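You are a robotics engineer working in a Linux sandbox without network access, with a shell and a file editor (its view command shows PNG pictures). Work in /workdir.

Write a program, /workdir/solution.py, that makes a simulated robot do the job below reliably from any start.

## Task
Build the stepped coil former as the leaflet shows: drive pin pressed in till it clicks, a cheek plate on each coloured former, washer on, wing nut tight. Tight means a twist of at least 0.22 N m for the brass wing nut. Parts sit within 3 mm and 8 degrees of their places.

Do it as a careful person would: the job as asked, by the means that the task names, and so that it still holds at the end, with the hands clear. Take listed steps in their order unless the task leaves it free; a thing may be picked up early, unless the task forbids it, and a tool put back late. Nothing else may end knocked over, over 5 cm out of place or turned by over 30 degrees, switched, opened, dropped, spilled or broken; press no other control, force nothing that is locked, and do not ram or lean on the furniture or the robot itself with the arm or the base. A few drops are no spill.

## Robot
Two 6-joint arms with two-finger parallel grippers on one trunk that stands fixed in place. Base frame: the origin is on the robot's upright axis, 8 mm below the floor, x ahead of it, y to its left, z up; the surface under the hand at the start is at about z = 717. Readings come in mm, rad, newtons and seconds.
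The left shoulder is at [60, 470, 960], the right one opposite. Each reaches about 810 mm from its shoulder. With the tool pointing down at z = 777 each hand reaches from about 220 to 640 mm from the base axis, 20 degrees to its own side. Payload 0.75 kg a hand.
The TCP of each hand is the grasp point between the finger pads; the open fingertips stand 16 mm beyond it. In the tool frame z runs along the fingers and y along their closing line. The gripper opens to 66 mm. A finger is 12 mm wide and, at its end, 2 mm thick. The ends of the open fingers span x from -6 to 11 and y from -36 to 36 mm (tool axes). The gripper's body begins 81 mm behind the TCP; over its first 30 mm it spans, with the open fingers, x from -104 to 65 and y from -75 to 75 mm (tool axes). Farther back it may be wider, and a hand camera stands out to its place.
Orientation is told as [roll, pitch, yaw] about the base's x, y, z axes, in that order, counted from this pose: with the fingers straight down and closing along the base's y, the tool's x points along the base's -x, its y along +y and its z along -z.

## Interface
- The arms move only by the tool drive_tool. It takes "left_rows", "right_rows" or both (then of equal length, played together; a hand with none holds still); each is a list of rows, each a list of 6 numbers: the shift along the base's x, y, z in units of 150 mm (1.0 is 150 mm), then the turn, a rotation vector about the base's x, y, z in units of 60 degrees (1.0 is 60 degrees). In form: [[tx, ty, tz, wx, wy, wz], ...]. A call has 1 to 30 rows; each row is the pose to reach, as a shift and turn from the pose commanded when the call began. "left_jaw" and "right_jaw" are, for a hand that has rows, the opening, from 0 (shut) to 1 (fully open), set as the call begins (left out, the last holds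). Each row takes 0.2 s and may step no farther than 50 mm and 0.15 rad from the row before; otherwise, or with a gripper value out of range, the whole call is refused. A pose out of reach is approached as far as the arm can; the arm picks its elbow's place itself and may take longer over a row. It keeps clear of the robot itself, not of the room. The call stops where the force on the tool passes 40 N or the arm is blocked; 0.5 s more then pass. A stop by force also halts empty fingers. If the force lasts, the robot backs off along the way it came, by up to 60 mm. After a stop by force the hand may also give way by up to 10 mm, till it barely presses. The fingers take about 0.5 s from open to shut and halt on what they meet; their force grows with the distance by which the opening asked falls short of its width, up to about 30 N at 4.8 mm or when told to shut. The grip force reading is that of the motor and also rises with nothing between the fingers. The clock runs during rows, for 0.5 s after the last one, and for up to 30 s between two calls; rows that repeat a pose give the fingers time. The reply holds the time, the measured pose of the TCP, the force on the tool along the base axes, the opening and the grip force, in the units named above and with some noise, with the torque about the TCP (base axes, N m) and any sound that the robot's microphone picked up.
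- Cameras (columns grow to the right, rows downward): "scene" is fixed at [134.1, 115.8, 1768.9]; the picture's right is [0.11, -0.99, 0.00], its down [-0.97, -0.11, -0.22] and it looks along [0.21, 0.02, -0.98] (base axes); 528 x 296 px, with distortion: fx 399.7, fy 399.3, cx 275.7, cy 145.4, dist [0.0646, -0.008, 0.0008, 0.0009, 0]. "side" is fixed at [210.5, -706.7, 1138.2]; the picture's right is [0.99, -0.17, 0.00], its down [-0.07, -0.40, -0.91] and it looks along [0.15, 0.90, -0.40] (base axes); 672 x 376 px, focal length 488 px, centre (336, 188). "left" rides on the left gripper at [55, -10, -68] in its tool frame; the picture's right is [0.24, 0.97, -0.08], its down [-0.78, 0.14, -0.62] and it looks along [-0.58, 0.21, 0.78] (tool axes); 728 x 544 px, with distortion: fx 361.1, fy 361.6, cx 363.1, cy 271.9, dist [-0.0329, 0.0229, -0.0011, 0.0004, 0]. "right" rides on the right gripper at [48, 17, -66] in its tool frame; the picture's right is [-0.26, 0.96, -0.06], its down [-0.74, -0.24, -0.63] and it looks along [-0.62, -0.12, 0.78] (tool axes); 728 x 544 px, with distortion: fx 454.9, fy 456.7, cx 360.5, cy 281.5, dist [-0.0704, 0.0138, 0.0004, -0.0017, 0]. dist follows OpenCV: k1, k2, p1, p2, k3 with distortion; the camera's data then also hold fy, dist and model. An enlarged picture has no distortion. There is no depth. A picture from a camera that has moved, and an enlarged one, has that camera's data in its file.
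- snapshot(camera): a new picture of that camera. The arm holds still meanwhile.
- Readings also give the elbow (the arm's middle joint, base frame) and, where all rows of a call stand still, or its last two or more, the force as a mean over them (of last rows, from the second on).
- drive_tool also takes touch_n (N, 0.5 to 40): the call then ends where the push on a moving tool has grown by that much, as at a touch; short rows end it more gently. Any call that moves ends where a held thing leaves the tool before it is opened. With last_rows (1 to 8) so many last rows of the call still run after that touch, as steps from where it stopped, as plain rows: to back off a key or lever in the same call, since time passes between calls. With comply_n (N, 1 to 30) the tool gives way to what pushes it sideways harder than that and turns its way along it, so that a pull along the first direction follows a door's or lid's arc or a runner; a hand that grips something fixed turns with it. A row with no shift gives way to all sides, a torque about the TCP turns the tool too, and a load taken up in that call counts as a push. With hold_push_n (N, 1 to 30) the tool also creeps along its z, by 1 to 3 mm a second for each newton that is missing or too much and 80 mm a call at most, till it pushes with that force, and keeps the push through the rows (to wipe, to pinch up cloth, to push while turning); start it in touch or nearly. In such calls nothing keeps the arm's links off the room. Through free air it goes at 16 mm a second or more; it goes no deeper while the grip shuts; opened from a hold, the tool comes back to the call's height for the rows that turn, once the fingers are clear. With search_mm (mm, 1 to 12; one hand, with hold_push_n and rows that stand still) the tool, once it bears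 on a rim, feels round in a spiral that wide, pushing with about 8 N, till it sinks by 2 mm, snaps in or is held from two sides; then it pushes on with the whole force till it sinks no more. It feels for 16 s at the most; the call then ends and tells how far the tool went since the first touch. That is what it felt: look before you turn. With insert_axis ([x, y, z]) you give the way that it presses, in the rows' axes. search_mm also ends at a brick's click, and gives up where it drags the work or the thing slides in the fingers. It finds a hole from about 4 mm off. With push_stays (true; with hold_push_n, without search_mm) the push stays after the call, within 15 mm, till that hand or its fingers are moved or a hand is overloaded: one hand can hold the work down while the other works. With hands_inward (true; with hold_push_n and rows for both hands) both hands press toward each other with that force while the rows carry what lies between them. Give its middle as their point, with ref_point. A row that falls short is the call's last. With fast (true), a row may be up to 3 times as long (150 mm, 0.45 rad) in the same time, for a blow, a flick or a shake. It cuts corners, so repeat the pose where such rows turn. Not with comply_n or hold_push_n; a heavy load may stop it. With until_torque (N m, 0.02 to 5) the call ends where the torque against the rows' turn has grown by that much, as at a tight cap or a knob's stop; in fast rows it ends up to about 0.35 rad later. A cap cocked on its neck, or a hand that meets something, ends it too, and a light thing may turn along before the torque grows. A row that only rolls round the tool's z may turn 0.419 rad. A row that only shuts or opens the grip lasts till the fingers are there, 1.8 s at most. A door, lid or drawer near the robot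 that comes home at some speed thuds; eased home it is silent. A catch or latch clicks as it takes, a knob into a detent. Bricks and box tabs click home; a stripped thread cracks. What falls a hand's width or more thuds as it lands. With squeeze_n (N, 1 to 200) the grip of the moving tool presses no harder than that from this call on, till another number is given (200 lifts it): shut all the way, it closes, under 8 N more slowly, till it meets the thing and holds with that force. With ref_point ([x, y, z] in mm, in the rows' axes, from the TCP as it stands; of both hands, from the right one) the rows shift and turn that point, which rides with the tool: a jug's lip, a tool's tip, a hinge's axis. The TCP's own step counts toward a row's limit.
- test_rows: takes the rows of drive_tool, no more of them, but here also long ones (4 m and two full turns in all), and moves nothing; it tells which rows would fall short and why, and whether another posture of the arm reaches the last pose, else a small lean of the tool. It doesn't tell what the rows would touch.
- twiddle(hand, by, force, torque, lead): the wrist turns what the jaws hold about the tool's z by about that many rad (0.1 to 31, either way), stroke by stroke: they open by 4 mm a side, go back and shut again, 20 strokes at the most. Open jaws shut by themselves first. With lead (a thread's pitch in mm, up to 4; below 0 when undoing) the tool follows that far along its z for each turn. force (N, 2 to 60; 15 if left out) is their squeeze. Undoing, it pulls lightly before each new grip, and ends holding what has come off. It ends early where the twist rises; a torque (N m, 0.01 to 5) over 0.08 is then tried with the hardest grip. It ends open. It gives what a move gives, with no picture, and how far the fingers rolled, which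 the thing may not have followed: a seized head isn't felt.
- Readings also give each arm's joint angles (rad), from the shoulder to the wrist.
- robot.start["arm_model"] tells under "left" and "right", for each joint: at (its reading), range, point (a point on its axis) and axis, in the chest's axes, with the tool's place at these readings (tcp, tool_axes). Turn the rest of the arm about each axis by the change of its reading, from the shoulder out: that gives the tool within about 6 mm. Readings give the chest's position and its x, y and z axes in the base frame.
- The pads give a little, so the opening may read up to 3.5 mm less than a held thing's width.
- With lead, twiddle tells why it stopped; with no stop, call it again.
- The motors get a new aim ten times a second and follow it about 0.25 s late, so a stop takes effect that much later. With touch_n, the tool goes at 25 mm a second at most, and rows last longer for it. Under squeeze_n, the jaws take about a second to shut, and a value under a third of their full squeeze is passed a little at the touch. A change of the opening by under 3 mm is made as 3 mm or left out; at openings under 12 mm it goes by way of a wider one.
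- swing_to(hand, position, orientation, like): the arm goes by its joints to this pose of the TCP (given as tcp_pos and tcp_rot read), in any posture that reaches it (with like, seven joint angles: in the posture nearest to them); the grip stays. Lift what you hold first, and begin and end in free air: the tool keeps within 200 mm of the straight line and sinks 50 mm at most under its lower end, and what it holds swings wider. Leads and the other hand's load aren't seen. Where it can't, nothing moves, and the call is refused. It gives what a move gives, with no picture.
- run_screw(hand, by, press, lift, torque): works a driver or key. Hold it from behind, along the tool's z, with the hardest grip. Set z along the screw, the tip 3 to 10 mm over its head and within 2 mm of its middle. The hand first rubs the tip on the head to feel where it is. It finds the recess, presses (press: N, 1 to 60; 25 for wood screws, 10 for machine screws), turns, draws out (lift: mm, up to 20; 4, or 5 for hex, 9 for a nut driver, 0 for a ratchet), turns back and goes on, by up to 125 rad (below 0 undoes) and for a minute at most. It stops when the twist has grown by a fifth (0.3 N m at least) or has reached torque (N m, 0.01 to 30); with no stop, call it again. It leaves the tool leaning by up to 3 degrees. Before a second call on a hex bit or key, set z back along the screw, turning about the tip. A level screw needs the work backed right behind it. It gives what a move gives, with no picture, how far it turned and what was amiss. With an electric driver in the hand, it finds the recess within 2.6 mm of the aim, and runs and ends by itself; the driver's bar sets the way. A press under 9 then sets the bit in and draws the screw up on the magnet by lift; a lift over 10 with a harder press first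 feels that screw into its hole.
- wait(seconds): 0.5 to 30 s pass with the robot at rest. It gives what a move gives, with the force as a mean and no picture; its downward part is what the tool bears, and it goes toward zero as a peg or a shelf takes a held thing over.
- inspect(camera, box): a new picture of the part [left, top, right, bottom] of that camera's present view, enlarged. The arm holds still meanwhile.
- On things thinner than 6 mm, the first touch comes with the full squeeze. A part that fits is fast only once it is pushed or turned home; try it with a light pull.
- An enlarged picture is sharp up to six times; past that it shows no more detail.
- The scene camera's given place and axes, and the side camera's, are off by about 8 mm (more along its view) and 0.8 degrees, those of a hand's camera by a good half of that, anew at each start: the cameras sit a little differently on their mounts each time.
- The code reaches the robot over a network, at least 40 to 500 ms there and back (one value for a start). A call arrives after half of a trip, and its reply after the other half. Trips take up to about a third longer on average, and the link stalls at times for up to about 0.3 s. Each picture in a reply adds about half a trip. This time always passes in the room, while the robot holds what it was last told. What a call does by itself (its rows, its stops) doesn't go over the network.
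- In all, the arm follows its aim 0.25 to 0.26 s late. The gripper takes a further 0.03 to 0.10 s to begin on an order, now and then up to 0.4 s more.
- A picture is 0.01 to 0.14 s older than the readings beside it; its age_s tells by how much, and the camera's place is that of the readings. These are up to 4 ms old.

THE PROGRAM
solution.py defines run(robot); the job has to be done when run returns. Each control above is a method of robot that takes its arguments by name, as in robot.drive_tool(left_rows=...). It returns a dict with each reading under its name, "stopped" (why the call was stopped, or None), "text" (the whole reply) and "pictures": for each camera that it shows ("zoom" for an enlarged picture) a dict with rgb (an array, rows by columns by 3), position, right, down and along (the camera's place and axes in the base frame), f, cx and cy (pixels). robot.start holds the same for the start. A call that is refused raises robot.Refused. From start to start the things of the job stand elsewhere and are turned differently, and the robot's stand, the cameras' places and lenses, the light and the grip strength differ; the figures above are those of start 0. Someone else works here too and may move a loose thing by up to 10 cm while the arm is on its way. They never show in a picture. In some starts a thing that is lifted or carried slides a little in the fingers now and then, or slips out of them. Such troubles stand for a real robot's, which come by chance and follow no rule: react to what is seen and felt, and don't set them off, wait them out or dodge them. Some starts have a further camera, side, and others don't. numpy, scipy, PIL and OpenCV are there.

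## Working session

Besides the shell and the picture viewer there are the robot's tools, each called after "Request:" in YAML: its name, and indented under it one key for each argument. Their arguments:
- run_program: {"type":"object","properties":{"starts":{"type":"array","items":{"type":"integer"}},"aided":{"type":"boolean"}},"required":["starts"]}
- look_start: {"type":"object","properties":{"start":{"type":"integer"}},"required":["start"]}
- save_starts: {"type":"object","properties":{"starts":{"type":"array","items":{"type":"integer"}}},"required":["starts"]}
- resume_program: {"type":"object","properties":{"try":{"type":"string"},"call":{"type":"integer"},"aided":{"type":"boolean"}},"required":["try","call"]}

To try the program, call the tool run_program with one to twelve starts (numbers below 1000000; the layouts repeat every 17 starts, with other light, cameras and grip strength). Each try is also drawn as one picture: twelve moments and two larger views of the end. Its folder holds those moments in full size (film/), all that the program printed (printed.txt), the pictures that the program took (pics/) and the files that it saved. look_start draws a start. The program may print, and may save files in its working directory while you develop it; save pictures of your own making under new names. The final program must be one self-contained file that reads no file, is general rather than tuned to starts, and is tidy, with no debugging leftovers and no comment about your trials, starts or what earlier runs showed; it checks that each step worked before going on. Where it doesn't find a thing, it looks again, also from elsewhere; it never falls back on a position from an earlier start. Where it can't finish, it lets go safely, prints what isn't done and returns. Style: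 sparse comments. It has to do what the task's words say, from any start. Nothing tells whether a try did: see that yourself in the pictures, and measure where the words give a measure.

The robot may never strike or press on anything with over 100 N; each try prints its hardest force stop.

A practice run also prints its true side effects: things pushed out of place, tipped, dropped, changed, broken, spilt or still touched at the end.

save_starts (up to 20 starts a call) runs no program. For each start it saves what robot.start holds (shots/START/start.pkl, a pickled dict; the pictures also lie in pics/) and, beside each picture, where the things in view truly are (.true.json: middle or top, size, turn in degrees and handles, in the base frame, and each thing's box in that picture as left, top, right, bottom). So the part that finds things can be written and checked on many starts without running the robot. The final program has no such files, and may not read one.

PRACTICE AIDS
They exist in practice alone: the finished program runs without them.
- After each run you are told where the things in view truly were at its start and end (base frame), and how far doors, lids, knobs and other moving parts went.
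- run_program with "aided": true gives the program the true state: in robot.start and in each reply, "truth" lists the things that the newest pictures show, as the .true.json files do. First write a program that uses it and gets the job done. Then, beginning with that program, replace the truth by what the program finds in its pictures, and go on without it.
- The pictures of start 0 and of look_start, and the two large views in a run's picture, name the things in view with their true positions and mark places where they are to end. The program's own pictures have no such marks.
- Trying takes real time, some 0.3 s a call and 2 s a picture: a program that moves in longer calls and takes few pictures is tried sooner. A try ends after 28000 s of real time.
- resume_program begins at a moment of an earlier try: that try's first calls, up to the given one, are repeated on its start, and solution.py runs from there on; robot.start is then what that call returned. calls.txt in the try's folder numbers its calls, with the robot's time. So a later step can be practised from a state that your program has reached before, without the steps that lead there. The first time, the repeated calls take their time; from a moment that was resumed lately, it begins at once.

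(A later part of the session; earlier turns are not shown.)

```bash
cd /workdir && sed -n 420,920p solution.py
```

```text
        soft = cv2.GaussianBlur(pic.rgb, (0, 0), 0.9)
        gx, gy = cv2.Sobel(soft, -1, 1, 0) / 8, cv2.Sobel(soft, -1, 0, 1) / 8
        power = np.sum((gx * across[..., :1] + gy * across[..., 1:]) ** 2, 2)
        other = np.sum(gx * gx + gy * gy, 2) - power
        strength = cv2.dilate(power / (power + 12 * other + 12), np.ones((3, 3)))
        for z in middle[2] - np.linspace(0.05, 0.95, 10) * length:
            points = carry(view, np.dstack([xs, ys, np.full_like(xs, z)]))
            uv = pic.pixels(points)
            side = pic.sample(uv, across) * radius * pic.f / np.maximum(points[..., 2:], 20)
            shown = pic.shows(uv) & (points[..., 2] > 20)
            votes += shown * np.sqrt(pic.sample(uv + side, strength) * pic.sample(uv - side, strength))
            voters += shown
    score, found = votes / (voters + 8), []
    for _ in range(count):
        y, x = np.unravel_index(np.argmax(score), score.shape)
        found.append(shift(xs[y, x], ys[y, x], middle[2]))
        cv2.circle(score, (int(x), int(y)), 10, 0, -1)
    return found


def gleam(pics, start, end, radius):
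    """How much a stretch looks like a bare rod: a grey streak between darker rims, and none past its ends."""
    parts, score, count = np.linspace(-0.2, 1.2, 57), 0, 0
    own = np.abs(parts - 0.5) < 0.5
    for pic in pics:
        points = carry(inv(pic.cam), start + np.outer(parts, end - start))
        across = radius * unit(np.cross(points[-1] - points[0], points))
        uv = pic.pixels(points + np.linspace(-1, 1, 11)[:, None, None] * across)
        rgb, shown = pic.sample(uv, pic.rgb), pic.shows(uv).all(0)
        light = rgb.mean(2)
        middle = np.where(rgb.min(2) > 0.7 * rgb.max(2), light, 0)[2:-2].max(0)
        streak = shown & (middle > 1.25 * np.maximum(light[:3].min(0), light[-3:].min(0)) + 8)
        score, count = score + streak[own].sum() - streak[~own].sum(), count + shown[own].sum()
    return score / max(count, 70)


def scan_lying(pic, radius, length, middle, half, count=4):
    """Level poses about middle that lie along thin bright streaks."""
    streaks, size = copy(pic), int(2 * radius * pic.f / norm(at(pic.cam) - middle)) + 1
    streaks.rgb = np.dstack([cv2.morphologyEx(pic.rgb.min(2), cv2.MORPH_TOPHAT, np.ones((size, size)))] * 3)
    sides = Shape(np.vstack([line((-length / 2, y, 0), (length / 2, y, 0), 32) for y in (-1.5, 1.5)]), [])
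    return scan(streaks, [sides], middle, half, 1.25, count)[0]


# ---------------------------------------------------------------- arms

class Trouble(Exception):
    """A step did not work."""


class Missing(Trouble):
    """A thing was not found anywhere."""


JOINTS = [0, 1, 3, 4, 5, 6]
# How far the joints' zeros, the shoulder's pose and the tool's pose may be off.
ERROR_SPREAD = np.r_[0.04, 0.02, 0.02, 0.04, 0.04, 0.04, np.repeat([3, 0.01, 0.5, 0.01], 3)]
PLAY = np.array([5.3, 13, 6.7, 1.6, 1.7, 4.5]) / 1000
STIFFNESS = np.array([220, 220, 270, 120, 120, 60]) * 1000
SAG = np.array([0, 55, 13, 36, -21, 0]) / 1e6
ROW_UNITS = np.repeat([150, PI / 3], 3)


class Arm:
    """One arm. Poses are those of the true fingers; q holds the joint angles as read."""

    def __init__(self, robot, side):
        self.robot, self.side = robot, side
        model, chest = robot.start['arm_model'][side], np.array(robot.start['chest position'])
        self.zero, self.limits = np.array(model['at'])[JOINTS], np.array(model['range'])[JOINTS]
        self.points, self.axes = np.array(model['point'])[JOINTS] + chest, unit(np.array(model['axis'])[JOINTS])
        self.flange = shift(*(model['tcp'] + chest))
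        self.flange[:3, :3] = Rotation.from_matrix(np.transpose(model['tool_axes'])).as_matrix()
        self.shoulder = self.points[1]
        self.out = np.sign(self.shoulder[1])
        self.error = np.zeros(18)
        self.lead, self.moves_here, self.heard = np.zeros(6), 0, ''
        self.read(robot.start)
        self.lens = Picture(robot.start['pictures'][side])
        self.given_mount = self.mount = inv(self.forward(self.q)[0]) @ self.lens.cam
        self.load = self.held = None

    def read(self, reply):
        T = shift(*reply[self.side + '_tcp_pos'])
        T[:3, :3] = Rotation.from_euler('xyz', reply[self.side + '_tcp_rot']).as_matrix()
        self.q = self.solve(T @ DOWNWARD, np.array(reply[self.side + '_joint angles'])[JOINTS])[0]
        self.width, self.twist = reply[self.side + '_width'], reply[self.side + '_ft_torque'][2]
        self.heard += str(reply.get('heard') or '')
        return reply

    def distance(self, T):
        return norm(T[:2, 3] - self.shoulder[:2])

    def forward(self, q):
        """Tool pose and Jacobian of the arm as it is drawn."""
        T, axes, points = np.eye(4), [], []
        for axis, point, angle in zip(self.axes, self.points, q - self.zero):
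            axes.append(T[:3, :3] @ axis)
            points.append(carry(T, point))
            joint = turn(*(axis * angle))
            joint[:3, 3] = point - joint[:3, :3] @ point
            T = T @ joint
        T = T @ self.flange
        return T, np.hstack([np.cross(axes, at(T) - points), axes]).T

    def solve(self, goal, q):
        for _ in range(30):
            T, J = self.forward(q)
            step = np.linalg.lstsq(J, gap6(goal, T), rcond=1e-7)[0]
            size = np.abs(step).max()
            q = q + step * min(1, 0.5 / (size + 1e-12))
            if size < 1e-5:
                return q, True
        return q, False

    def base(self):
        return shift(*self.shoulder) @ exp6(self.error[6:12]) @ shift(*-self.shoulder)

    def pose(self, q=None):
        q = self.q if q is None else q
        return self.base() @ self.forward(q + self.error[:6])[0] @ exp6(self.error[12:])

    def joints(self, goal, near=None):
        """Joint readings that put the fingers at goal, or None where they cannot get there."""
        goal = inv(self.base()) @ goal @ inv(exp6(self.error[12:]))
        wrist = carry(goal @ inv(self.flange), self.points[4]) - self.shoulder
        if not 200 < norm(wrist) < 598:
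            return None
        if near is None:
            near = np.array([0, 0.5, 1.3, 0, 1.2, 0])
            reach = at(self.forward(near)[0]) - self.shoulder
            near[0] = wrap(np.arctan2(wrist[1], wrist[0]) - np.arctan2(reach[1], reach[0])) * self.axes[0, 2]
            T, J = self.forward(near)
            near[5] = wrap(heading(goal) - heading(T)) * np.sign(J[5, 5])
        q, found = self.solve(goal, near + self.error[:6])
        q = q - self.error[:6]
        q[5] = wrap(q[5])
        free = np.all((q > self.limits[:, 0] + 0.05) & (q < self.limits[:, 1] - 0.05))
        return q if found and free and q[4] > 0.15 else None

    def strain(self, goal):
        """How awkward a pose is for the arm; infinite out of reach."""
        q = self.joints(goal)
        if q is None or abs(q[5]) > 2.8:
            return np.inf
        stretch = norm(carry(goal @ inv(self.flange), self.points[4]) - self.shoulder)
        spare = np.abs(self.limits - q[:, None])[:5].min()
        bent = 0.5 * abs(q[3]) + 3 * max(0.6 - q[4], 0) + 0.02 * q[5] ** 2
        return bent + max(stretch - 560, 0) ** 2 / 400 + 25 * max(0.15 - spare, 0)

    def sensitivity(self, q, point):
        """How a thing seen at point shifts and turns with each of the arm's errors."""
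        T, J = self.pose(q), self.forward(q + self.error[:6])[1]
        J = np.hstack([J, np.eye(6), np.kron(np.eye(2), T[:3, :3])])
        pivots = np.repeat([at(T), self.shoulder, at(T)], 6, 0)
        J[:3] += np.cross(J[3:].T, point - pivots).T
        return J

    def way(self, goal, step):
        """Joint readings along the straight line to goal, easing in and out."""
        end = self.joints(goal)
        if end is None:
            raise Trouble(f'the {self.side} hand cannot reach {at(goal).round()}')
        start, change = at(self.pose()), end - self.q
        swing = max(norm(self.forward(self.q + k * change)[1][3:] @ change) for k in (0, 0.5, 1))
        n = int(1.6 * max(norm(at(goal) - start) / step, swing / 0.11)) + 1
        path = []
        for part in (1 - np.cos(np.arange(1, n) * PI / n)) / 2:
            q = self.q + part * change
            T = self.pose(q)
            T[:3, 3] = start + part * (at(goal) - start)
            straight = self.joints(T, q)
            path.append(q if straight is None else straight)
        return path + [end]

    def command(self, q):
        """The pose to ask for, so that the arm sags to these joint readings."""
        return self.forward(q + SAG * self.forward(q)[1][2])[0]

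    def drive(self, path, pressing=False, **options):
        """Follows joint readings; each joint's command leads it by the play of its friction."""
        while path:
            part, path = path[:26], path[26:]
            before, start, rows = self.command(self.q + self.lead), self.q, []
            for k, q in enumerate(part):
                lead = PLAY * np.clip((q - (part[k - 2] if k > 1 else start)) / 4e-4, -1, 1)
                rows.append(gap6(self.command(q + lead), before))
            n = int(max(norm(rows[0][:3]) / 45, norm(rows[0][3:]) / 0.14)) + 1
            rows = [rows[0] * k / n for k in range(1, n)] + rows + rows[-1:]
            reply = self.send((rows / ROW_UNITS).tolist(), **options)
            self.lead = q + lead - self.q
            fell_short = 'out of reach' in reply['text']
            if reply['stopped'] or fell_short:
                self.lead = np.zeros(6)
            if self.load and (self.width < 1.5 or 'left the tool' in (reply['stopped'] or '')):
                raise Trouble(f'the {NAMES[self.unload().kind]} slipped out of the fingers')
            if fell_short and norm(at(self.pose(q)) - at(self.pose())) > 15:
                raise Trouble(f'the {self.side} hand cannot get to {at(self.pose(q)).round()}')
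            if reply['stopped']:
                break
            if not pressing and not fell_short:
                self.moves_here = 1 if norm(q - start) > 0.15 else min(self.moves_here + 1, 3)
                self.lead += (lead - self.lead) / self.moves_here
        return reply

    def send(self, rows, opening=None, **options):
        options[self.side + '_rows'] = rows
        if opening is not None:
            options[self.side + '_jaw'] = float(np.clip(opening / OPEN, 0, 1))
        return self.read(self.robot.drive_tool(**options))

    def unload(self):
        thing, self.load = self.load, None
        thing.pose = self.pose() @ self.held
        return thing

    def jaws(self, opening, **options):
        return self.send([[0.0] * 6] * 3, opening, **options)

    def move(self, goal, step=33, **options):
        reply = self.drive(self.way(goal, step), **options)
        if reply['stopped'] and not options.get('pressing'):
            raise Trouble(f"the {self.side} arm was stopped: {reply['stopped']}")
        return reply

    def settle(self, goal, tolerance=0.6, tries=6, point=(0, 0, TIP)):
        """Moves until a point of the hand rests where goal puts it; its height matters less."""
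        for _ in range(tries):
            miss = carry(goal, point) - carry(self.pose(), point)
            if norm(miss * [1, 1, 0.4]) < tolerance:
                break
            self.move(goal, 12)

    def wrist(self, q=None):
        """How far the upright hand is rolled, clockwise from above."""
        return -np.sign(self.forward(self.q)[1][5, 5]) * (self.q if q is None else q)[5]

    def roll(self, goal, **options):
        change = np.r_[np.zeros(5), np.sign(self.forward(self.q)[1][5, 5]) * (self.wrist() - goal)]
        parts = np.linspace(0, 1, int(abs(change[5]) / 0.25) + 2)
        return self.drive([self.q + part * change for part in parts], fast=True, **options)

    def windup(self, force):
        """How far each joint gives while the hand pushes straight down."""
        return -self.forward(self.q)[1][2] * force / STIFFNESS

    def press(self, goal, force, then=(), **options):
        """Pushes straight down at goal, and keeps the push through any further poses."""
        path, windup = self.way(goal, 3), self.windup(force)
        wound = np.clip(self.lead - np.clip(self.lead, -PLAY, PLAY), *np.sort([0 * windup, 0.7 * windup], 0))
        more = [self.joints(T, path[-1]) for T in then]
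        parts = np.linspace(0, 1, len(path) + 3)[1:]
        path = [q + wound + part * (windup - wound) for q, part in zip(path + 2 * path[-1:], parts)]
        return self.drive(path + [q + windup for q in more if q is not None], pressing=True, **options)

    def pulled_in(self, T):
        """The first pose from T toward the shoulder that the hand can reach."""
        inward = unit((self.shoulder - at(T)) * [1, 1, 0])
        poses = (shift(*distance * inward) @ T for distance in range(0, 200, 8))
        return next((pose for pose in poses if self.joints(pose) is not None), T)

    def travel(self, goal, height, **options):
        """Goes up to a height, across and down again."""
        here = self.pose()
        if here[2, 3] < height - 8:
            self.move(self.pulled_in(shift(z=height - here[2, 3]) @ here))
        self.move(self.pulled_in(shift(z=max(height - goal[2, 3], 0)) @ goal), **options)
        if goal[2, 3] < height - 1:
            self.move(goal)

    def clear_of_robot(self, q, margin=10):
        """Whether the robot itself is out of the way of these joint readings."""
        before, goal = self.forward(self.q + self.lead)[0], self.forward(q)[0]
        stops = [self.forward(self.q + part * (q - self.q))[0] for part in (0.25, 0.5, 0.75, 1)]
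        stops = [shift(z=max(before[2, 3] - T[2, 3], 0) * (1 - k / 4)) @ T for k, T in enumerate(stops)]
        rows = np.array([gap6(T, before) for T in stops + [goal, shift(-margin, 0, -0.8 * margin) @ goal]])
        for last, row in zip(rows[:, 3:], rows[1:, 3:]):
            if norm(row - last) > PI:
                row -= 2 * PI * unit(row)
        text = self.robot.test_rows(**{self.side + '_rows': (rows / ROW_UNITS).tolist()})['text']
        return 'fall short' not in text

    def look(self, point=None):
        """A picture of the whole view, or an enlarged one of what is round a point."""
        size = np.array(self.lens.clear.shape[::-1])
        box = np.r_[0, 0, size]
        if point is not None:
            middle = self.lens.pixels(carry(inv(self.pose() @ self.mount), point))
            box = box / 3 + np.tile(np.clip(middle - size / 6, 0, size * 2 / 3), 2)
        pic = Picture(self.robot.inspect(camera=self.side, box=box.astype(int).tolist())['pictures']['zoom'])
        pic.arm, pic.q = self, self.solve(pic.cam @ inv(self.given_mount), self.q)[0]
        pic.cam = self.pose(pic.q) @ self.mount
        return pic

    def cover_fingers(self, pic):
        for side in (1, -1):
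            corners = np.vstack([finger_corners(self.width, side, h) for h in range(0, 100, 10)])
            pic.cover(carry(inv(self.mount) if pic.arm is self else inv(pic.cam) @ self.pose(), corners))

    def find_mount(self, pics):
        """Places the camera against the open fingers, which stand still in the mean picture."""
        mean = copy(pics[0])
        mean.light = np.mean([pic.light for pic in pics], 0)
        mean.cam = self.given_mount
        slack = (10, 10, 10, 0.01, 0.01, 0.01)
        fits = [fit([mean], fingers(self.width), shift(x, y), slack, 7) for x, y in product((-7, 0, 7), repeat=2)]
        best = max(fits, key=lambda f: f.quality)
        if best.quality < 0.6:
            raise Trouble(f'the {self.side} camera does not show its fingers')
        self.mount = inv(best.pose) @ self.given_mount


Sighting = namedtuple('Sighting', 'pic mark seen info')


def calibrate(arms, sightings, scale):
    """Finds the arms' errors and the things' scale at which all sightings of each thing agree."""
    def placed(o):
        T = o.seen.copy()
        T[:3, 3] *= scale
        return o.pic.arm.pose(o.pic.q) @ o.pic.arm.mount @ T

    marks = {o.mark: level(placed(o)) for o in sightings}
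    first = 18 * len(arms) + 1
    column = {mark: first + 6 * k for k, mark in enumerate(marks)}
    floor = np.diag([0.15] * 3 + [0.0005] * 3) ** 2
    for tolerance in (400, 100, 30, 10, 5, 3, 3, 3):
        stiffness = np.r_[np.tile(ERROR_SPREAD, len(arms)) ** -2, 0.04 ** -2, np.full(6 * len(marks), 1e-6)]
        strain = np.r_[np.concatenate([arm.error for arm in arms]), scale - 0.97, np.zeros(6 * len(marks))]
        for mark, T in marks.items():
            tilt = log6(inv(level(T)) @ T)[3:5]
            k = column[mark] + 3
            strain[k:k + 2], stiffness[k:k + 2] = tilt, 1e6 / (1 + (norm(tilt) * 1e3 / tolerance) ** 2) ** 2
        H, pull = np.diag(stiffness), -stiffness * strain
        for o in sightings:
            arm, T = o.pic.arm, placed(o)
            mark, own = marks[o.mark], np.kron(np.eye(2), T[:3, :3].T)
            J = np.zeros((6, len(pull)))
            k = 18 * arms.index(arm)
            J[:, k:k + 18] = arm.sensitivity(o.pic.q, at(T))
            J[:3, first - 1] = T[:3, :3] @ o.seen[:3, :3].T @ at(o.seen)
            J[:, column[o.mark]:column[o.mark] + 6] = -np.kron(np.eye(2), mark[:3, :3])
            J, miss = own @ J, own @ gap6(T, facing_like(mark, T))
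            weight = inv(inv(o.info) + floor)
            weight = weight / (1 + miss @ weight @ miss / tolerance ** 2)
            H += J.T @ weight @ J
            pull -= J.T @ weight @ miss
        step = np.linalg.solve(H, pull)
        for k, arm in enumerate(arms):
            arm.error = arm.error + step[18 * k:18 * k + 18]
        scale += step[first - 1]
        marks = {mark: T @ exp6(step[column[mark]:column[mark] + 6]) for mark, T in marks.items()}
    return round(scale, 4), marks


# ---------------------------------------------------------------- the bench

STOCK = {**dict.fromkeys(SIZES, 1), 'cheek': len(FORMERS)}
# Nominal height of each thing's top over the table while it lies ready on its board.
READY = {**dict.fromkeys(FORMERS, 20), 'cheek': 22, 'washer': 21, 'nut': 20, 'lying nut': 7, 'block': 30,
         'mandrel': 30, 'pin': 102}
BOARD = 8.0


class Board(namedtuple('Board', 'pose length width')):
    def rim(self):
        return carry(self.pose, outline(self.length, self.width, 1, 0)[:, :3])

    def distance(self, T):
        return outside(at(inv(self.pose) @ T), self.length, self.width, 1)


class Thing:
    """A part; its form is its kind, unless it has fallen over."""

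    def __init__(self, kind, pose, known=True):
        self.kind, self.form, self.pose, self.known = kind, kind, pose, known

    def seen_as(self, f):
        self.form, self.pose, self.known = f.form or self.kind, f.pose, True

    def grip_frame(self):
        return level(self.pose) if self.form == 'lying nut' else self.pose


class Bench:
    """Knows where things are, and looks for them."""

    def __init__(self, robot):
        self.robot = robot
        self.arms = [Arm(robot, 'left'), Arm(robot, 'right')]
        self.scale, self.table = 0.97, 712.0
        self.things, self.boards, self.stack = [], [], ()

    def shape(self, kind):
        return shape(kind, self.scale, self.stack if kind == 'mandrel' else ())

    def every(self, kind):
        return [thing for thing in self.things if thing.kind == kind]

    @property
    def mandrel(self):
        return self.every('mandrel')[0]

    def seat(self, kind):
        """Where the next thing belongs, in the mandrel's frame."""
        if kind == 'pin':
            return shift(PIN_X * self.scale, 0, PIN_TOP * self.scale)
        return shift(z=self.scale * sum(SIZES[k][3] for k in self.stack[1:] + (kind,)))

    def other(self, arm):
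        return self.arms[arm is self.arms[0]]

    def cruise(self, arm):
        """The height at which the hand and its load pass over the post."""
        hang = TIP + (78 if arm.load and arm.load.form == 'pin' else 8)
        return self.table + (READY['mandrel'] + POST_TOP) * self.scale + hang + 18

    def park(self, arm):
        place = shift(arm.shoulder[0] + 250, arm.shoulder[1] + 20 * arm.out, self.table + 270) @ DOWNWARD
        if norm(at(place) - at(arm.pose())) > 40:
            arm.travel(place, self.cruise(arm))

    def make_way(self, arm, goal):
        other = self.other(arm)
        if min(apart(other.pose(), T) for T in (goal, arm.pose())) < 380 or other.pose()[1, 3] * other.out < 150:
            self.park(other)

    def go(self, arm, goal, **options):
        self.make_way(arm, goal)
        arm.travel(goal, self.cruise(arm), **options)

    def look(self, arm):
        pic = arm.look()
        arm.cover_fingers(pic)
        return pic

    def hull(self, kind):
        length, width, r, height = np.array(SIZES[kind]) * self.scale
        return np.vstack([outline(length, width, 0.99 * r, z)[:, :3] for z in (0, -height)])

    def cover_load(self, pic):
        arm = pic.arm
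        if arm.load:
            pic.cover(carry(inv(arm.mount) @ arm.held, self.hull(arm.load.form)))
        return pic

    def viewpoint(self, arm, place, roll, distance=270, sway=0.0, tilts=(0.3, 0.1, -0.1, -0.35)):
        """A pose from which the hand's camera looks down on a place, as steeply as the arm allows."""
        spot = at(arm.mount) + distance * unit([-0.42, -arm.mount[1, 3] / 83, 1])
        yaw = np.arctan2(place[1] - arm.shoulder[1], place[0] - arm.shoulder[0]) + roll
        for tilt, short in product(tilts, (0, 0.12)):
            x, y = place[:2] + short * (arm.shoulder[:2] - place[:2])
            T = shift(x, y, self.table + 20) @ turn(z=yaw) @ turn(sway, tilt) @ DOWNWARD @ shift(*-spot)
            if 200 < T[0, 3] < max(place[0] + 40, 480) and arm.joints(T) is not None:
                return T
        return None

    def middle_of(self, pic):
        ray = pic.cam[:3, :3] @ [0, -0.25 if pic.arm else 0, 1]
        return (at(pic.cam) + ray * (self.table - pic.cam[2, 3]) / ray[2])[:2]

    def right_colour(self, kind, pic, T):
        """Whether a plate seen at T has its own colour; their outlines differ little."""
        if kind not in FORMERS + ('cheek',):
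            return True
        uv = pic.pixels(carry(inv(pic.cam) @ T, self.hull(kind) * [0.72, 0.72, 0]))
        if not pic.shows(uv).any():
            return False
        rgb = np.median(pic.sample(uv[None, pic.shows(uv)], pic.rgb), 1, keepdims=True)
        hue, saturation, _ = cv2.cvtColor(rgb / 255, cv2.COLOR_RGB2HSV)[0, 0]
        colour = 'white' if saturation < 0.28 else min(HUES, key=lambda name: abs(wrap(hue - HUES[name], 360)))
        return colour in ('red', 'yellow') if kind == 'cheek' else colour == kind

    def landmarks_in(self, pic):
        found, middle = [], self.middle_of(pic)
        for kinds, count, period in ((FORMERS, 2, PI), (['cheek'], 5, PI), (['mandrel'], 1, 2 * PI)):
            models = [self.shape(kind) for kind in kinds]
            top = self.table + READY[kinds[0]] * self.scale
            for kind, model, poses in zip(kinds, models, scan(pic, models, [*middle, top], 220, 2.5, count, period)):
                found += [(kind, fit([pic], model, T, FREE, 6)) for T in poses]
        kept = []
        for kind, f in sorted(found, key=lambda item: -item[1].quality):
            alone = all(apart(f.pose, g.pose) > 20 for _, g in kept)
            if alone and f.quality > 0.8 and f.shown > 0.7 and self.right_colour(kind, pic, f.pose):
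                kept.append((kind, f))
        return kept

    def sighting(self, pic, thing, f):
        seen = inv(pic.cam) @ f.pose
        seen[:3, 3] /= self.scale
        return Sighting(pic, thing, seen, f.info)

    def adjust(self, pics, sightings):
        self.scale, marks = calibrate(self.arms, sightings, self.scale)
        for thing, T in marks.items():
            thing.pose = T
        self.table = np.median([T[2, 3] - READY[thing.kind] * self.scale for thing, T in marks.items()])
        for pic in pics:
            pic.cam = pic.arm.pose(pic.q) @ pic.arm.mount
```

```bash
cd /workdir && sed -n 920,1400p solution.py
```

```text
    def survey(self):
        """Looks over the bench from many sides, calibrates both arms and lists the things."""
        pics, sightings = [], []
        for arm in self.arms:
            far = 430 if arm.out > 0 else -270
            ys = np.linspace(far, 70, 4)
            views = [(350, ys[0], 0, 290, 0), (350, ys[1], -0.9, 260, 0.2), (380, ys[2], -1.9, 280, -0.1),
                     (330, ys[1], -2.5, 230, 0), (330, ys[2], -0.6, 230, -0.2), (380, ys[3], 0, 280, 0),
                     (380, ys[2], 0.7, 260, 0.2), (380, ys[0], 1.5, 270, -0.2), (340, ys[1], 2.4, 280, 0.1),
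                     (350, ys[3], 1.0, 260, 0)]
            own = []
            for x, y, *how in views:
                T = self.viewpoint(arm, np.array([x, y]), *how)
                if T is not None:
                    self.go(arm, T, opening=OPEN)
                    own.append(arm.look())
            arm.find_mount(own)
            for pic in own:
                arm.cover_fingers(pic)
                pic.cam = arm.pose(pic.q) @ arm.mount
                pics.append(pic)
                found = self.landmarks_in(pic)
                for kind, f in found:
                    known = [thing for thing in self.every(kind) if apart(thing.pose, f.pose) < 35]
                    if not known:
                        self.things.append(Thing(kind, f.pose))
                    sightings.append(self.sighting(pic, (known or self.things)[-1], f))
                if found:
                    self.adjust(pics, sightings)
        sightings = []
        for pic, thing in product(pics, self.things):
            f = fit([pic], self.shape(thing.kind), thing.pose, FREE, 1.5)
            if f.quality > 0.8 and f.shown > 0.7:
                sightings.append(self.sighting(pic, thing, f))
        if min(sum(o.pic.arm is arm for o in sightings) for arm in self.arms) < 8:
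            raise Trouble('too few parts are in view')
        self.adjust(pics, sightings)
        counts, self.things = Counter(o.mark for o in reversed(sightings)), []
        for thing, count in counts.items():
            mistaken = any(n > count and apart(other.pose, thing.pose) < 20 for other, n in counts.items())
            if not mistaken and thing.pose[2, 3] > self.table and len(self.every(thing.kind)) < STOCK[thing.kind]:
                self.things.append(thing)
        self.list_the_rest(pics)

    def list_the_rest(self, pics):
        """Adds the boards, the small things and whatever the survey has not shown yet."""
        for group, others in ((FORMERS, ('mandrel', 'block', 'nut', 'pin')), (('cheek',), ('washer',))):
            seen = [at(thing.pose) for thing in self.things if thing.kind in group]
            if not seen:
                raise Trouble('a board of parts is not in view')
            middle = shift(*np.mean(seen, 0))
            self.boards.append(self.board(pics, middle))
            arm = min(self.arms, key=lambda arm: arm.distance(middle))
            for kind in others + group:
                while len(self.every(kind)) < STOCK[kind]:
                    thing = Thing(kind, middle, known=False)
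                    self.things.append(thing)
                    f = self.spot(thing, [pic for pic in pics if pic.arm is arm])
                    if self.convincing(thing, f):
                        thing.seen_as(f)

    def board(self, pics, middle):
        """The wooden board round middle, told from the table by its warmer colour."""
        span, top = np.arange(-280, 280, 2.0), self.table + BOARD * self.scale
        grid = np.dstack(np.meshgrid(span + middle[0, 3], span + middle[1, 3], top))
        warmth, voters = np.zeros((2, *grid.shape[:2]))
        for pic in pics:
            uv = pic.pixels(carry(inv(pic.cam), grid))
            red, _, blue = np.moveaxis(pic.sample(uv, pic.rgb), 2, 0)
            warmth += pic.shows(uv) * (red - blue) / (red + blue + 10)
            voters += pic.shows(uv)
        warmth /= np.maximum(voters, 1)
        near = norm(grid - at(middle), axis=2) < 90
        wood = warmth > (np.median(warmth[near]) + np.percentile(warmth[voters > 0], 40)) / 2
        for thing in self.things:
            if thing.kind in FORMERS:
                wood &= outside(carry(inv(thing.pose), grid), *SIZES[thing.kind][:3]) > 5
        labels = cv2.connectedComponents(cv2.morphologyEx(np.uint8(wood), cv2.MORPH_OPEN, np.ones((7, 7))))[1]
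        points = grid[np.isin(labels, labels[near]) & (labels > 0)]
        if not len(points):
            raise Trouble('a board of parts is not in view')
        centre, size, degrees = cv2.minAreaRect(np.float32(points[:, :2]))
        return Board(shift(*centre, top) @ turn(z=np.radians(degrees)), *size)

    def guesses(self, kind, pic):
        """Poses at which a thing might lie in a picture: on a board, on the table or on the post."""
        tops = {READY[kind], SIZES[kind][3] + BOARD}
        areas = [([*self.middle_of(pic), self.table + top * self.scale], 200) for top in tops]
        if self.stack and kind != 'mandrel':
            areas += [(carry(self.mandrel.pose, z * UP), 50) for z in (self.seat(kind)[2, 3], POST_TOP * self.scale)]
        step, period = 1.25 if SIZES[kind][0] < 55 else 2.5, 2 * PI if kind in ('mandrel', 'lying nut') else PI
        poses = [T for area in areas for T in scan(pic, [self.shape(kind)], *area, step, STOCK[kind] + 1, period)[0]]
        tilts = product((0, 0.2, -0.2), (0.27, -0.27)) if kind == 'lying nut' else [(0, 0)]
        return [T @ turn(*tilt) for tilt, T in product(tilts, poses)]

    def clicked(self):
        return any(sound in arm.heard for arm in self.arms for sound in ('snap', 'click'))

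    def pin_in_hole(self, pics):
        """The best fit of the pin as it stands, and may lean, in the mandrel."""
        length = (PIN_TOP + 8) * self.scale
        model = Shape(self.shape('pin').lines + np.r_[length * UP, np.zeros(7)], [])
        pivot = self.mandrel.pose @ self.seat('pin') @ shift(z=4 * (not self.clicked()) - length)
        best = max((fit(pics, model, pivot @ turn(*tilt), (0.3, 0.3, 1, 0.05, 0.05, 0.001), 2)
                    for tilt in product(np.arange(-3, 4) * 0.025, repeat=2)), key=lambda f: f.quality)
        return best._replace(pose=best.pose @ shift(z=length))

    def standing_pins(self, pics):
        middle = [*np.mean([self.middle_of(pic) for pic in pics], 0), self.table + READY['pin'] * self.scale]
        poses = scan_upright(pics, 3 * self.scale, 94 * self.scale, middle, 330, 10)
        return [fit(pics, self.shape('pin'), T, FLAT, 2) for T in poses if apart(T, self.mandrel.pose) > 40]

    def lying_pins(self, pics):
        radius, length, fits = 3 * self.scale, 94 * self.scale, []
        for pic in pics:
            streaks = scan_lying(pic, radius, length, [*self.middle_of(pic), self.table], 200)
            for T, (height, slant) in product(streaks, [(3, 0), *product((11, 20, 30), (0, 0.25, -0.25))]):
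                lift = (at(pic.cam) - at(T)) * height / (pic.cam - T)[2, 3]
                f = fit(pics, self.shape('lying pin'), shift(*lift) @ T @ turn(y=slant), (9, 9, 9, 0.001, 0.2, 0.2), 6)
                for x in sorted(range(-20, 21, 2), key=abs) if f.quality > 0.35 else ():
                    pose = f.pose @ shift(x)
                    likeness = gleam(pics, at(pose @ shift(length / 2)), at(pose @ shift(-length / 2)), radius)
                    fits.append(f._replace(pose=pose, quality=(f.quality + likeness) / 2, form='lying pin'))
        return fits

    def resting(self, form, pics):
        model, fits = self.shape(form), []
        for pic in pics:
            for T in self.guesses(form, pic):
                alone = fit([pic], model, T, FREE, 4)
                if alone.quality > 0.45 and self.right_colour(form, pic, alone.pose):
                    starts = (T, FLAT), (level(alone.pose), FLAT), (alone.pose, FREE)
                    fits += [fit(pics, model, *start, 2)._replace(form=form) for start in starts]
        return fits

    def spot(self, thing, pics, place=None):
        """The best fit of a thing to all the pictures together, which may be those of one place."""
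        kind = thing.kind
        if kind == 'pin':
            fits = self.standing_pins(pics) + [self.pin_in_hole(pics)]
            fits = [f for f in fits if place is None or apart(f.pose, place) < 130] + self.lying_pins(pics)
        else:
            fits = self.resting(kind, pics)
        if kind == 'nut':
            fits += self.resting('lying nut', pics)
        fits = [f for f in fits if f.shown > 0.7 and f.pose[2, 3] > self.table - 4
                and self.near_boards(f.pose, kind) and self.vacant(thing, f.pose)]
        best = max(fits, key=lambda f: f.quality - 0.03 * (lean(f.pose) > 0.01), default=Fit(thing.pose, 0, 0, None))
        return best

    def convincing(self, thing, f):
        """Whether a fit leaves no doubt; bare metal and things on the post show fewer of their edges."""
        if thing.kind in ('pin', 'mandrel'):
            return f.quality > 0.6
        return f.quality > (0.65 if apart(f.pose, self.mandrel.pose) < 5 else 0.75)

    def near_boards(self, T, kind):
        return min(board.distance(T) for board in self.boards) < (230 if kind == 'mandrel' else 140)

    def vacant(self, thing, T):
        """Whether no other thing is known to be at T."""
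        others = [other for other in self.things if other.known and other is not thing]
        if thing.kind == 'pin':
            return True
        if self.mandrel in others and apart(T, self.mandrel.pose) < 30:
            return (inv(self.mandrel.pose @ self.seat(thing.kind)) @ T)[2, 3] > -2.5
        return all(norm(at(T) - at(other.pose)) > 10 for other in others)

    def look_around(self, place, distance=290, **how):
        """Pictures of a place from up to three sides."""
        arm, pics = min(self.arms, key=lambda arm: arm.distance(place) + 150 * bool(arm.load)), []
        distance += 60 * bool(arm.load)
        views = [self.viewpoint(arm, at(place), roll, distance, **how) for roll in (0, 0.8, -0.8, 1.6, -1.6, 2.3, -2.3)]
        views = [T for T in views if T is not None][:3]
        for T in sorted(views, key=lambda T: arm.joints(T)[5], reverse=bool(arm.q[5] > 0)):
            self.go(arm, T, opening=None if arm.load else OPEN)
            pics.append(self.cover_load(self.look(arm)))
        return pics

    def search(self, thing, place):
        """The best fit of a thing round a place; what may be the pin is looked at from the sides as well."""
        pics = self.look_around(place)
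        f = self.spot(thing, pics, place) if len(pics) > 1 else Fit(thing.pose, 0, 0, None)
        if thing.kind == 'pin' and f.quality > 0.45:
            f = self.spot(thing, pics[:1] + self.look_around(f.pose, 270, tilts=(-0.1, -0.35)), f.pose)
        return f

    def find(self, thing):
        """Looks for a thing where it was last, then around there, then all over the bench."""
        last, fits = shift(*np.clip(at(thing.pose)[:2], [220, -450], [520, 600])), []
        places = [shift(x, y) for x, y in product((220, 340, 460), range(-450, 650, 150))]
        places = [place for place in places if self.near_boards(place, thing.kind)]
        for place in [last] + sorted(places, key=lambda place: abs(apart(place, last) - 90)):
            fits.append(self.search(thing, place))
            alike = [f for f in fits if f.quality > 0.5 and norm(at(f.pose) - at(fits[-1].pose)) < 8]
            if self.convincing(thing, fits[-1]) or (thing.kind == 'pin' and len(alike) > 2):
                return thing.seen_as(alike[-1])
        best = max(fits, key=lambda f: f.quality)
        if best.quality < 0.55:
            raise Missing(f'the {NAMES[thing.kind]} is nowhere to be seen')
        return thing.seen_as(best)


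# ---------------------------------------------------------------- handling

Plan = namedtuple('Plan', 'cost arm spin grip width opening')
# Nominal width between the fingers, depth of the fingertips under the top, depth of the contact.
GRIPS = {**{kind: (SIZES[kind][1], 9.5, 5) for kind in FORMERS}, 'cheek': (56, 9, 2), 'washer': (30, 7, 1.5),
         'nut': (20, 11, 10), 'wings': (49.4, 6, -2.9), 'lying nut': (48.8, 8.5, 1), 'pin': (6, 14, 7),
         'lying pin': (6, 5, 0), 'mandrel': (10, 18, 9)}
TILTS = [0, 0.25, -0.25, 0.5, -0.5]
STEEP = 0.66
BY_END = (-0.5, -37)
COMFORT = 552


def hand_clearance(T, width, opening, obstacles):
    """Distance of obstacles from the hand at T while its fingers close from opening to width."""
    x, y, z = carry(inv(T), obstacles).T
    y, height = np.abs(y), TIP - z
    finger = [np.maximum(-1.6 - 0.347 * height - x, x - 8.44 - 0.202 * height),
              np.maximum(width / 2 - y, y - opening / 2 - 1.68 - 0.435 * height), -height]
    camera = [np.abs(x - 50) - 25, y - 40, 65 - height]
    rails = [np.abs(x) - 45, y - 75, 97 - height]
    bracket = [np.abs(x + 20) - 85, y - 35, 97 - height]
    gaps = np.array([finger, camera, rails, bracket])
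    return np.min(norm(np.maximum(gaps, 0), axis=1) + np.minimum(gaps.max(1), 0))


def hover(T, height):
    """The hand's pose over T; where it leans so that its camera would look too far, it also draws back."""
    back = max(height - 26, 0) * np.clip(-2 * T[2, 0], 0, 1)
    return shift(z=height - 0.9 * back) @ T @ shift(z=-back)


def between_pads(held):
    """A held rod's pose, laid into the plane halfway between the flat pads."""
    y, z = unit(held[:3, 1] * [0, 1, 0]), unit(held[:3, 2] * [1, 0, 1])
    T = shift(held[0, 3], 0, held[2, 3])
    T[:3, :3] = np.c_[np.cross(y, z), y, z]
    return T


class Handler(Bench):
    """Picks things up and carries them."""

    def obstacles(self, but):
        points = [[0, 0, 0]]
        for thing in self.things:
            if thing.known and thing is not but and all(thing is not arm.load for arm in self.arms):
                own = self.shape(thing.form).lines[:, :3]
                if thing.form in ('pin', 'mandrel'):
                    tall = own[own[:, 2] > (-60 if thing.kind == 'pin' else 20)]
                    own = np.vstack([own] + [tall + [x, y, 6] for x, y in product((-9, 9), repeat=2)])
                points.append(carry(thing.pose, own))
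        return np.vstack(points)

    def floor(self, T):
        """The height of the board or table under a place."""
        return self.table + any(board.distance(T) < 0 for board in self.boards) * BOARD * self.scale

    def grip(self, kind, tilt=0.0, slide=0.0, room=np.inf):
        """The hand's pose in the frame of a thing that it holds across its y, or of the nut held by its wings."""
        _, depth, contact = np.array(GRIPS[kind]) * self.scale
        beyond = (min(depth, room) - contact - 6 * abs(np.sin(tilt))) / np.cos(tilt)
        top = self.seat('mandrel')[2, 3] if kind == 'mandrel' else 0
        across = turn(z=PI / 2 * (kind == 'wings'))
        return shift(slide, 0, top - contact) @ across @ turn(y=tilt) @ DOWNWARD @ shift(-PAD_X, 0, beyond - TIP)

    def spins(self, kind):
        count = 16 if kind in ('pin', 'washer', 'mandrel') else 2
        return [turn(z=2 * PI * k / count) for k in range(count)]

    def near_post(self, T, width):
        """The price of how close the hand at T comes to the post."""
        axis = carry(self.mandrel.pose, np.outer(np.linspace(0, POST_TOP * self.scale - 3, 40), UP))
        return max(7.5 - hand_clearance(T, width, width + 3, axis), 0) ** 2 / 2

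    def across_rails(self, T):
        """The price of pinching the rails under the washer, which run along the row of the boards."""
        row = unit(at(self.boards[0].pose) - at(self.boards[1].pose))
        return 4 * max(0.85 - (T[:3, 1] @ row) ** 2, 0)

    def strain(self, arm, T, rise):
        return max(arm.strain(T), arm.strain(shift(z=max(rise, 0)) @ T))

    def best_spin(self, arm, kind, grip):
        """The turn of a held thing on the mandrel that suits the arm best, with its strain."""
        seat, choices = self.mandrel.pose @ self.seat(kind) @ shift(z=4 * (kind == 'pin')), []
        rise = 45 if kind == 'pin' else POST_TOP * self.scale + 35 - self.seat(kind)[2, 3]
        for spin in self.spins('washer' if kind == 'nut' else kind):
            T = seat @ spin @ grip
            cost = self.strain(arm, T, rise) + self.near_post(T, GRIPS[kind][0] - 1)
            choices.append((cost + (kind == 'pin' and spin[0, 0] > 0), spin, T))
        for cost, spin, T in sorted(choices, key=lambda choice: choice[0]):
            if cost < np.inf and (lean(T) < 0.9 or self.free_way(arm, T)):
                return cost, spin
        return np.inf, None

    def free_way(self, arm, T, margin=10):
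        self.make_way(arm, T)
        return arm.clear_of_robot(arm.joints(T), margin)

    def plans(self, thing, onward, hold=None, ways=None):
        """Plans to take a thing at these tilts and slides; onward(arm, grip) prices what is to follow."""
        hold, obstacles, plans = hold or thing.form, self.obstacles(thing), []
        width = GRIPS[hold][0] * self.scale
        room = max(thing.pose[2, 3] - self.floor(thing.pose), SIZES[thing.form][3] * self.scale) + 1
        tilts = TILTS + ([0.63, -0.63, 0.78, -0.78] if hold in ('pin', 'mandrel') else [STEEP])
        ways = ways or product(tilts, (0, 10, -10) if hold in FORMERS else [0])
        for arm, (tilt, slide) in product([arm for arm in self.arms if not arm.load], ways):
            grip = self.grip(hold, tilt, slide, room)
            price = 4 * abs(tilt) + 2 * (tilt == STEEP) + abs(slide) / 12 + onward(arm, grip)
            for spin in self.spins(hold) if price < np.inf else ():
                T = thing.grip_frame() @ spin @ grip
                cost = price + arm.strain(T)
                if cost < np.inf:
                    cost = max(cost, price + self.strain(arm, hover(T, 70), self.cruise(arm) - T[2, 3] - 65))
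                    cost += (hold == 'washer') * self.across_rails(T)
                for spare in (14, 10, 7) if cost < np.inf else ():
                    opening = min(width + spare, OPEN)
                    crowding = max(3.5 - hand_clearance(T, width, opening, obstacles), 0)
                    plans.append(Plan(cost + crowding / 2 + 5 / spare, arm, spin, grip, width, opening))
        return plans

    def choose(self, thing, plans, margin=10):
        """The best plan that keeps the arm that far from the robot's body."""
        refused = []
        for plan in sorted(plans, key=lambda plan: plan.cost):
            T = thing.grip_frame() @ plan.spin @ plan.grip
            if plan.cost < 14 and not any(arm is plan.arm and np.allclose(T, other) for arm, other in refused):
                if self.free_way(plan.arm, T, margin):
                    return plan
                refused.append((plan.arm, T))
        return None

    def refresh(self, thing, pics, least=0.55):
        """Updates the pose of a thing that the pictures should show about where it was."""
        model, slack = self.shape(thing.form), (3, 3, 1.5, *[0.002 if lean(thing.pose) < 0.03 else 0.03] * 2, 0.1)
        f = fit(pics, model, thing.pose, slack, 2.5)
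        if f.quality < 0.8:
            f = max(f, fit(pics, model, thing.pose, slack, 7), key=lambda f: f.quality)
        if f.quality < least:
            raise Trouble(f'the {NAMES[thing.kind]} is not where it was')
        thing.pose = f.pose

    def grasp(self, thing, plan):
        def above(height):
            return hover(thing.grip_frame() @ plan.spin @ plan.grip, height)

        arm, kind, pics = plan.arm, thing.kind, []
        self.go(arm, above(70), opening=OPEN)
        for height in (70, 26):
            arm.settle(above(height), 4, 1)
            pics.append(self.look(arm))
            self.refresh(thing, pics, 0.45 if kind == 'pin' else 0.55)
        arm.jaws(plan.opening)
        arm.settle(above(18 if kind in ('pin', 'nut') else 15), 1.0, 3)
        if hand_clearance(above(0), plan.width, plan.opening, self.obstacles(thing)) < 3:
            arm.move(above(9), 4)
            if gap6(arm.pose(), above(9))[2] > 7:
                raise Trouble(f'the fingers do not get down to the {NAMES[kind]}')
        arm.move(above(0), 6)
        arm.settle(above(0), 1.2, 2)
        arm.jaws(0, squeeze_n=8 if kind == 'nut' else 200)
        if abs(arm.width + 1 - plan.width) > 2:
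            arm.press(shift(z=0.5) @ arm.pose(), 0)
            arm.jaws(0)
        if abs(arm.width + 1 - plan.width) > 3:
            raise Trouble(f'the fingers did not get the {NAMES[kind]}')

    def take(self, thing, plan):
        self.grasp(thing, plan)
        arm, thing.pose = plan.arm, thing.pose @ plan.spin
        arm.load, arm.held = thing, inv(arm.pose()) @ thing.pose
        arm.held[1, 3] = 0
        arm.move(shift(z=35) @ arm.pose(), 12)
        too_near = BODY_FRONT + 15 + SIZES[thing.form][0] / 2 - thing.pose[0, 3]
        if too_near > 0:
            arm.move(shift(too_near) @ arm.pose(), 12)

    def check_load(self, arm, more=(), sunk=0.0):
        """Measures how the load sits in the fingers, but for the pin's reach, which is left to touch."""
        pic, kind = self.look(arm), arm.load.form
        hand, best, least_shown = arm.pose(pic.q), None, 0
        if kind == 'pin':
            model, slack = self.shape('held pin'), (1.5, 0.05, 2 if more else 0.05, 0.0005, 0.05, 0.001)
            depths, swing, least_shown = ((0, 4, -4), 50, 0.47) if more else ([0], 28, 0.3)
            slides = product((0, 4, -4), depths, np.radians(range(-swing, swing + 1, 2)))
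            if not more and visible(pic, model, inv(arm.mount) @ arm.held)[1] < least_shown:
                return self.cover_load(pic)
        else:
            model, slack = self.shape(kind), (3, 1, 3, 0.02, 0.1, 0.05)
            slides = product((0, 4, -4, 9, -9), (0, 4, -4), np.radians([0, 8, -8, 17, -17, 28, -28]))
        for x, z, tilt in sorted(slides, key=lambda slide: norm(np.array(slide) / [4, 4, 0.17])):
            slid = shift(PAD_X + x, 0, TIP - 4 + z) @ turn(y=tilt) @ shift(-PAD_X, 0, 4 - TIP)
            f = fit([pic, *more], model, hand @ slid @ arm.held @ shift(z=sunk), slack, 2.5)
            f = f._replace(quality=f.quality * (f.shown >= least_shown))
            if best is None or f.quality > best.quality + 0.04:
                best = f
            if best.quality > (0.9 if abs(tilt) < 0.55 else 0.6):
                break
        if kind == 'pin' and not more and best.quality < 0.55:
            return self.cover_load(pic)
        if best.quality < 0.45:
            raise Trouble(f'the {NAMES[arm.load.kind]} sits askew in the fingers')
        held = inv(hand) @ best.pose
        arm.held = between_pads(held @ shift(z=(inv(held) @ arm.held)[2, 3])) if kind == 'pin' else held
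        return self.cover_load(pic)

    def let_go(self, arm, rise):
        arm.jaws(arm.width + (8 if arm.unload().kind == 'pin' else 14))
        arm.move(shift(z=rise) @ arm.pose(), 10)

    def clutter(self, but):
        """Points of the other things and of the boards' edges."""
        return np.vstack([self.obstacles(but)[::3]] + [board.rim() for board in self.boards])

    def over_table(self, T, margin):
        """Whether a place lies that far behind the line of the boards' near corners."""
        corners = [min(board.rim(), key=lambda p: p[0]) for board in self.boards]
        xs, ys, _ = np.transpose(sorted(corners, key=lambda p: p[1]))
        return T[0, 3] > np.interp(T[1, 3], ys, xs) + margin

    def free_place(self, arm, taker):
        """A level resting pose for the load, clear of all else and handy for the arm that takes it next."""
        length, width, r, height = np.array(SIZES[arm.load.form]) * self.scale
        clutter, here, places = self.clutter(arm.load), arm.pose(), []
        for x, y in product(range(245, 480, 12), range(-300, 420, 12)):
            spot = shift(x, y, self.floor(shift(x, y)) + height)
            cost = sum(max(a.distance(spot) - COMFORT, 0) for a in (arm, taker)) / 20 + apart(spot, here) / 1000
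            if cost > 6 or self.boards[1].distance(spot) < 0 or not self.over_table(spot, 40):
                continue
            for yaw in np.arange(12) * PI / 6:
                T = spot @ turn(z=yaw)
                room = outside(carry(inv(T), clutter), length, width + 14, r).min()
                if room > 3:
                    places.append((cost + max(14 - room, 0) / 4 + max(270 - x, 0) / 60 + max(340 - x, 0) / 400, T))
        obstacles = self.obstacles(arm.load)
        for _, T in sorted(places, key=lambda place: place[0]):
            hand = T @ inv(arm.held)
            if (self.strain(arm, hand, self.cruise(arm) - hand[2, 3]) < 2.5
                    and hand_clearance(hand, arm.width, arm.width + 14, obstacles) > 0
                    and self.handy(taker, arm.load, T)
                    and arm.clear_of_robot(arm.joints(hand))):
                return T
        raise Trouble(f'there is no room to set the {NAMES[arm.load.kind]} down')

    def handy(self, arm, thing, T):
        """Whether the arm could easily take a thing that lies at T."""
        if thing.form == 'lying pin':
            hands = [T @ spin @ self.grip(thing.form, *BY_END) for spin in self.spins(thing.form)]
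            return any(self.strain(arm, hand, 150) < 1.5 and carry(hand, -150 * UP)[0] > BODY_FRONT + 70
                       and hand_clearance(hand, 6, 20, self.obstacles(thing)) > 3 for hand in hands)
        grips = (spin @ self.grip(thing.form, tilt) for tilt in (0, -0.25, -0.5) for spin in self.spins(thing.form))
        return thing is arm.load or any(self.strain(arm, T @ grip, 150) < 1.5 for grip in grips)

    def put_down(self, arm, taker, sweep=0.0):
        """Sets the load down in a free place, coming in from sweep along the load's y."""
        place = self.free_place(arm, taker)
        self.go(arm, place @ shift(0, sweep, 25) @ inv(arm.held))
        if not sweep:
            with suppress(Trouble):
                self.check_load(arm)
        arm.settle(arm.pulled_in(place @ shift(0, sweep, 9) @ inv(arm.held)), 1, 2)
        arm.move(arm.pulled_in(place @ shift(z=-1.5) @ inv(arm.held)), 3, pressing=True)
        self.let_go(arm, 30)

    def outlook(self, arm, aim, pic):
        """A pose beside aim from which the camera sees the mandrel past the load."""
        model, choices = self.shape('mandrel'), []
        mouth = self.scale * np.array([0, 0, POST_TOP] if self.stack else [PIN_X, 0, 0])
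        key = Shape(model.lines[norm(model.lines[:, :3] - mouth, axis=1) < 6], model.solids)
        for distance, angle in product((0.1, 20, 35, 50, 65, 80), np.arange(12) * PI / 6):
            T = shift(distance * np.cos(angle), distance * np.sin(angle)) @ aim
            C = inv(T @ arm.mount) @ self.mandrel.pose
            seen = visible(pic, model, C)[1] + 0.5 * visible(pic, key, C)[1]
            cost = distance / 150 - seen + self.strain(arm, T, self.cruise(arm) - T[2, 3]) / 10
            way = np.linspace(at(T @ arm.held), at(aim @ arm.held), 30) - at(self.mandrel.pose)
            choices.append((cost + 9 * (not self.stack and norm(way[:, :2], axis=1).min() < 15), T))
```

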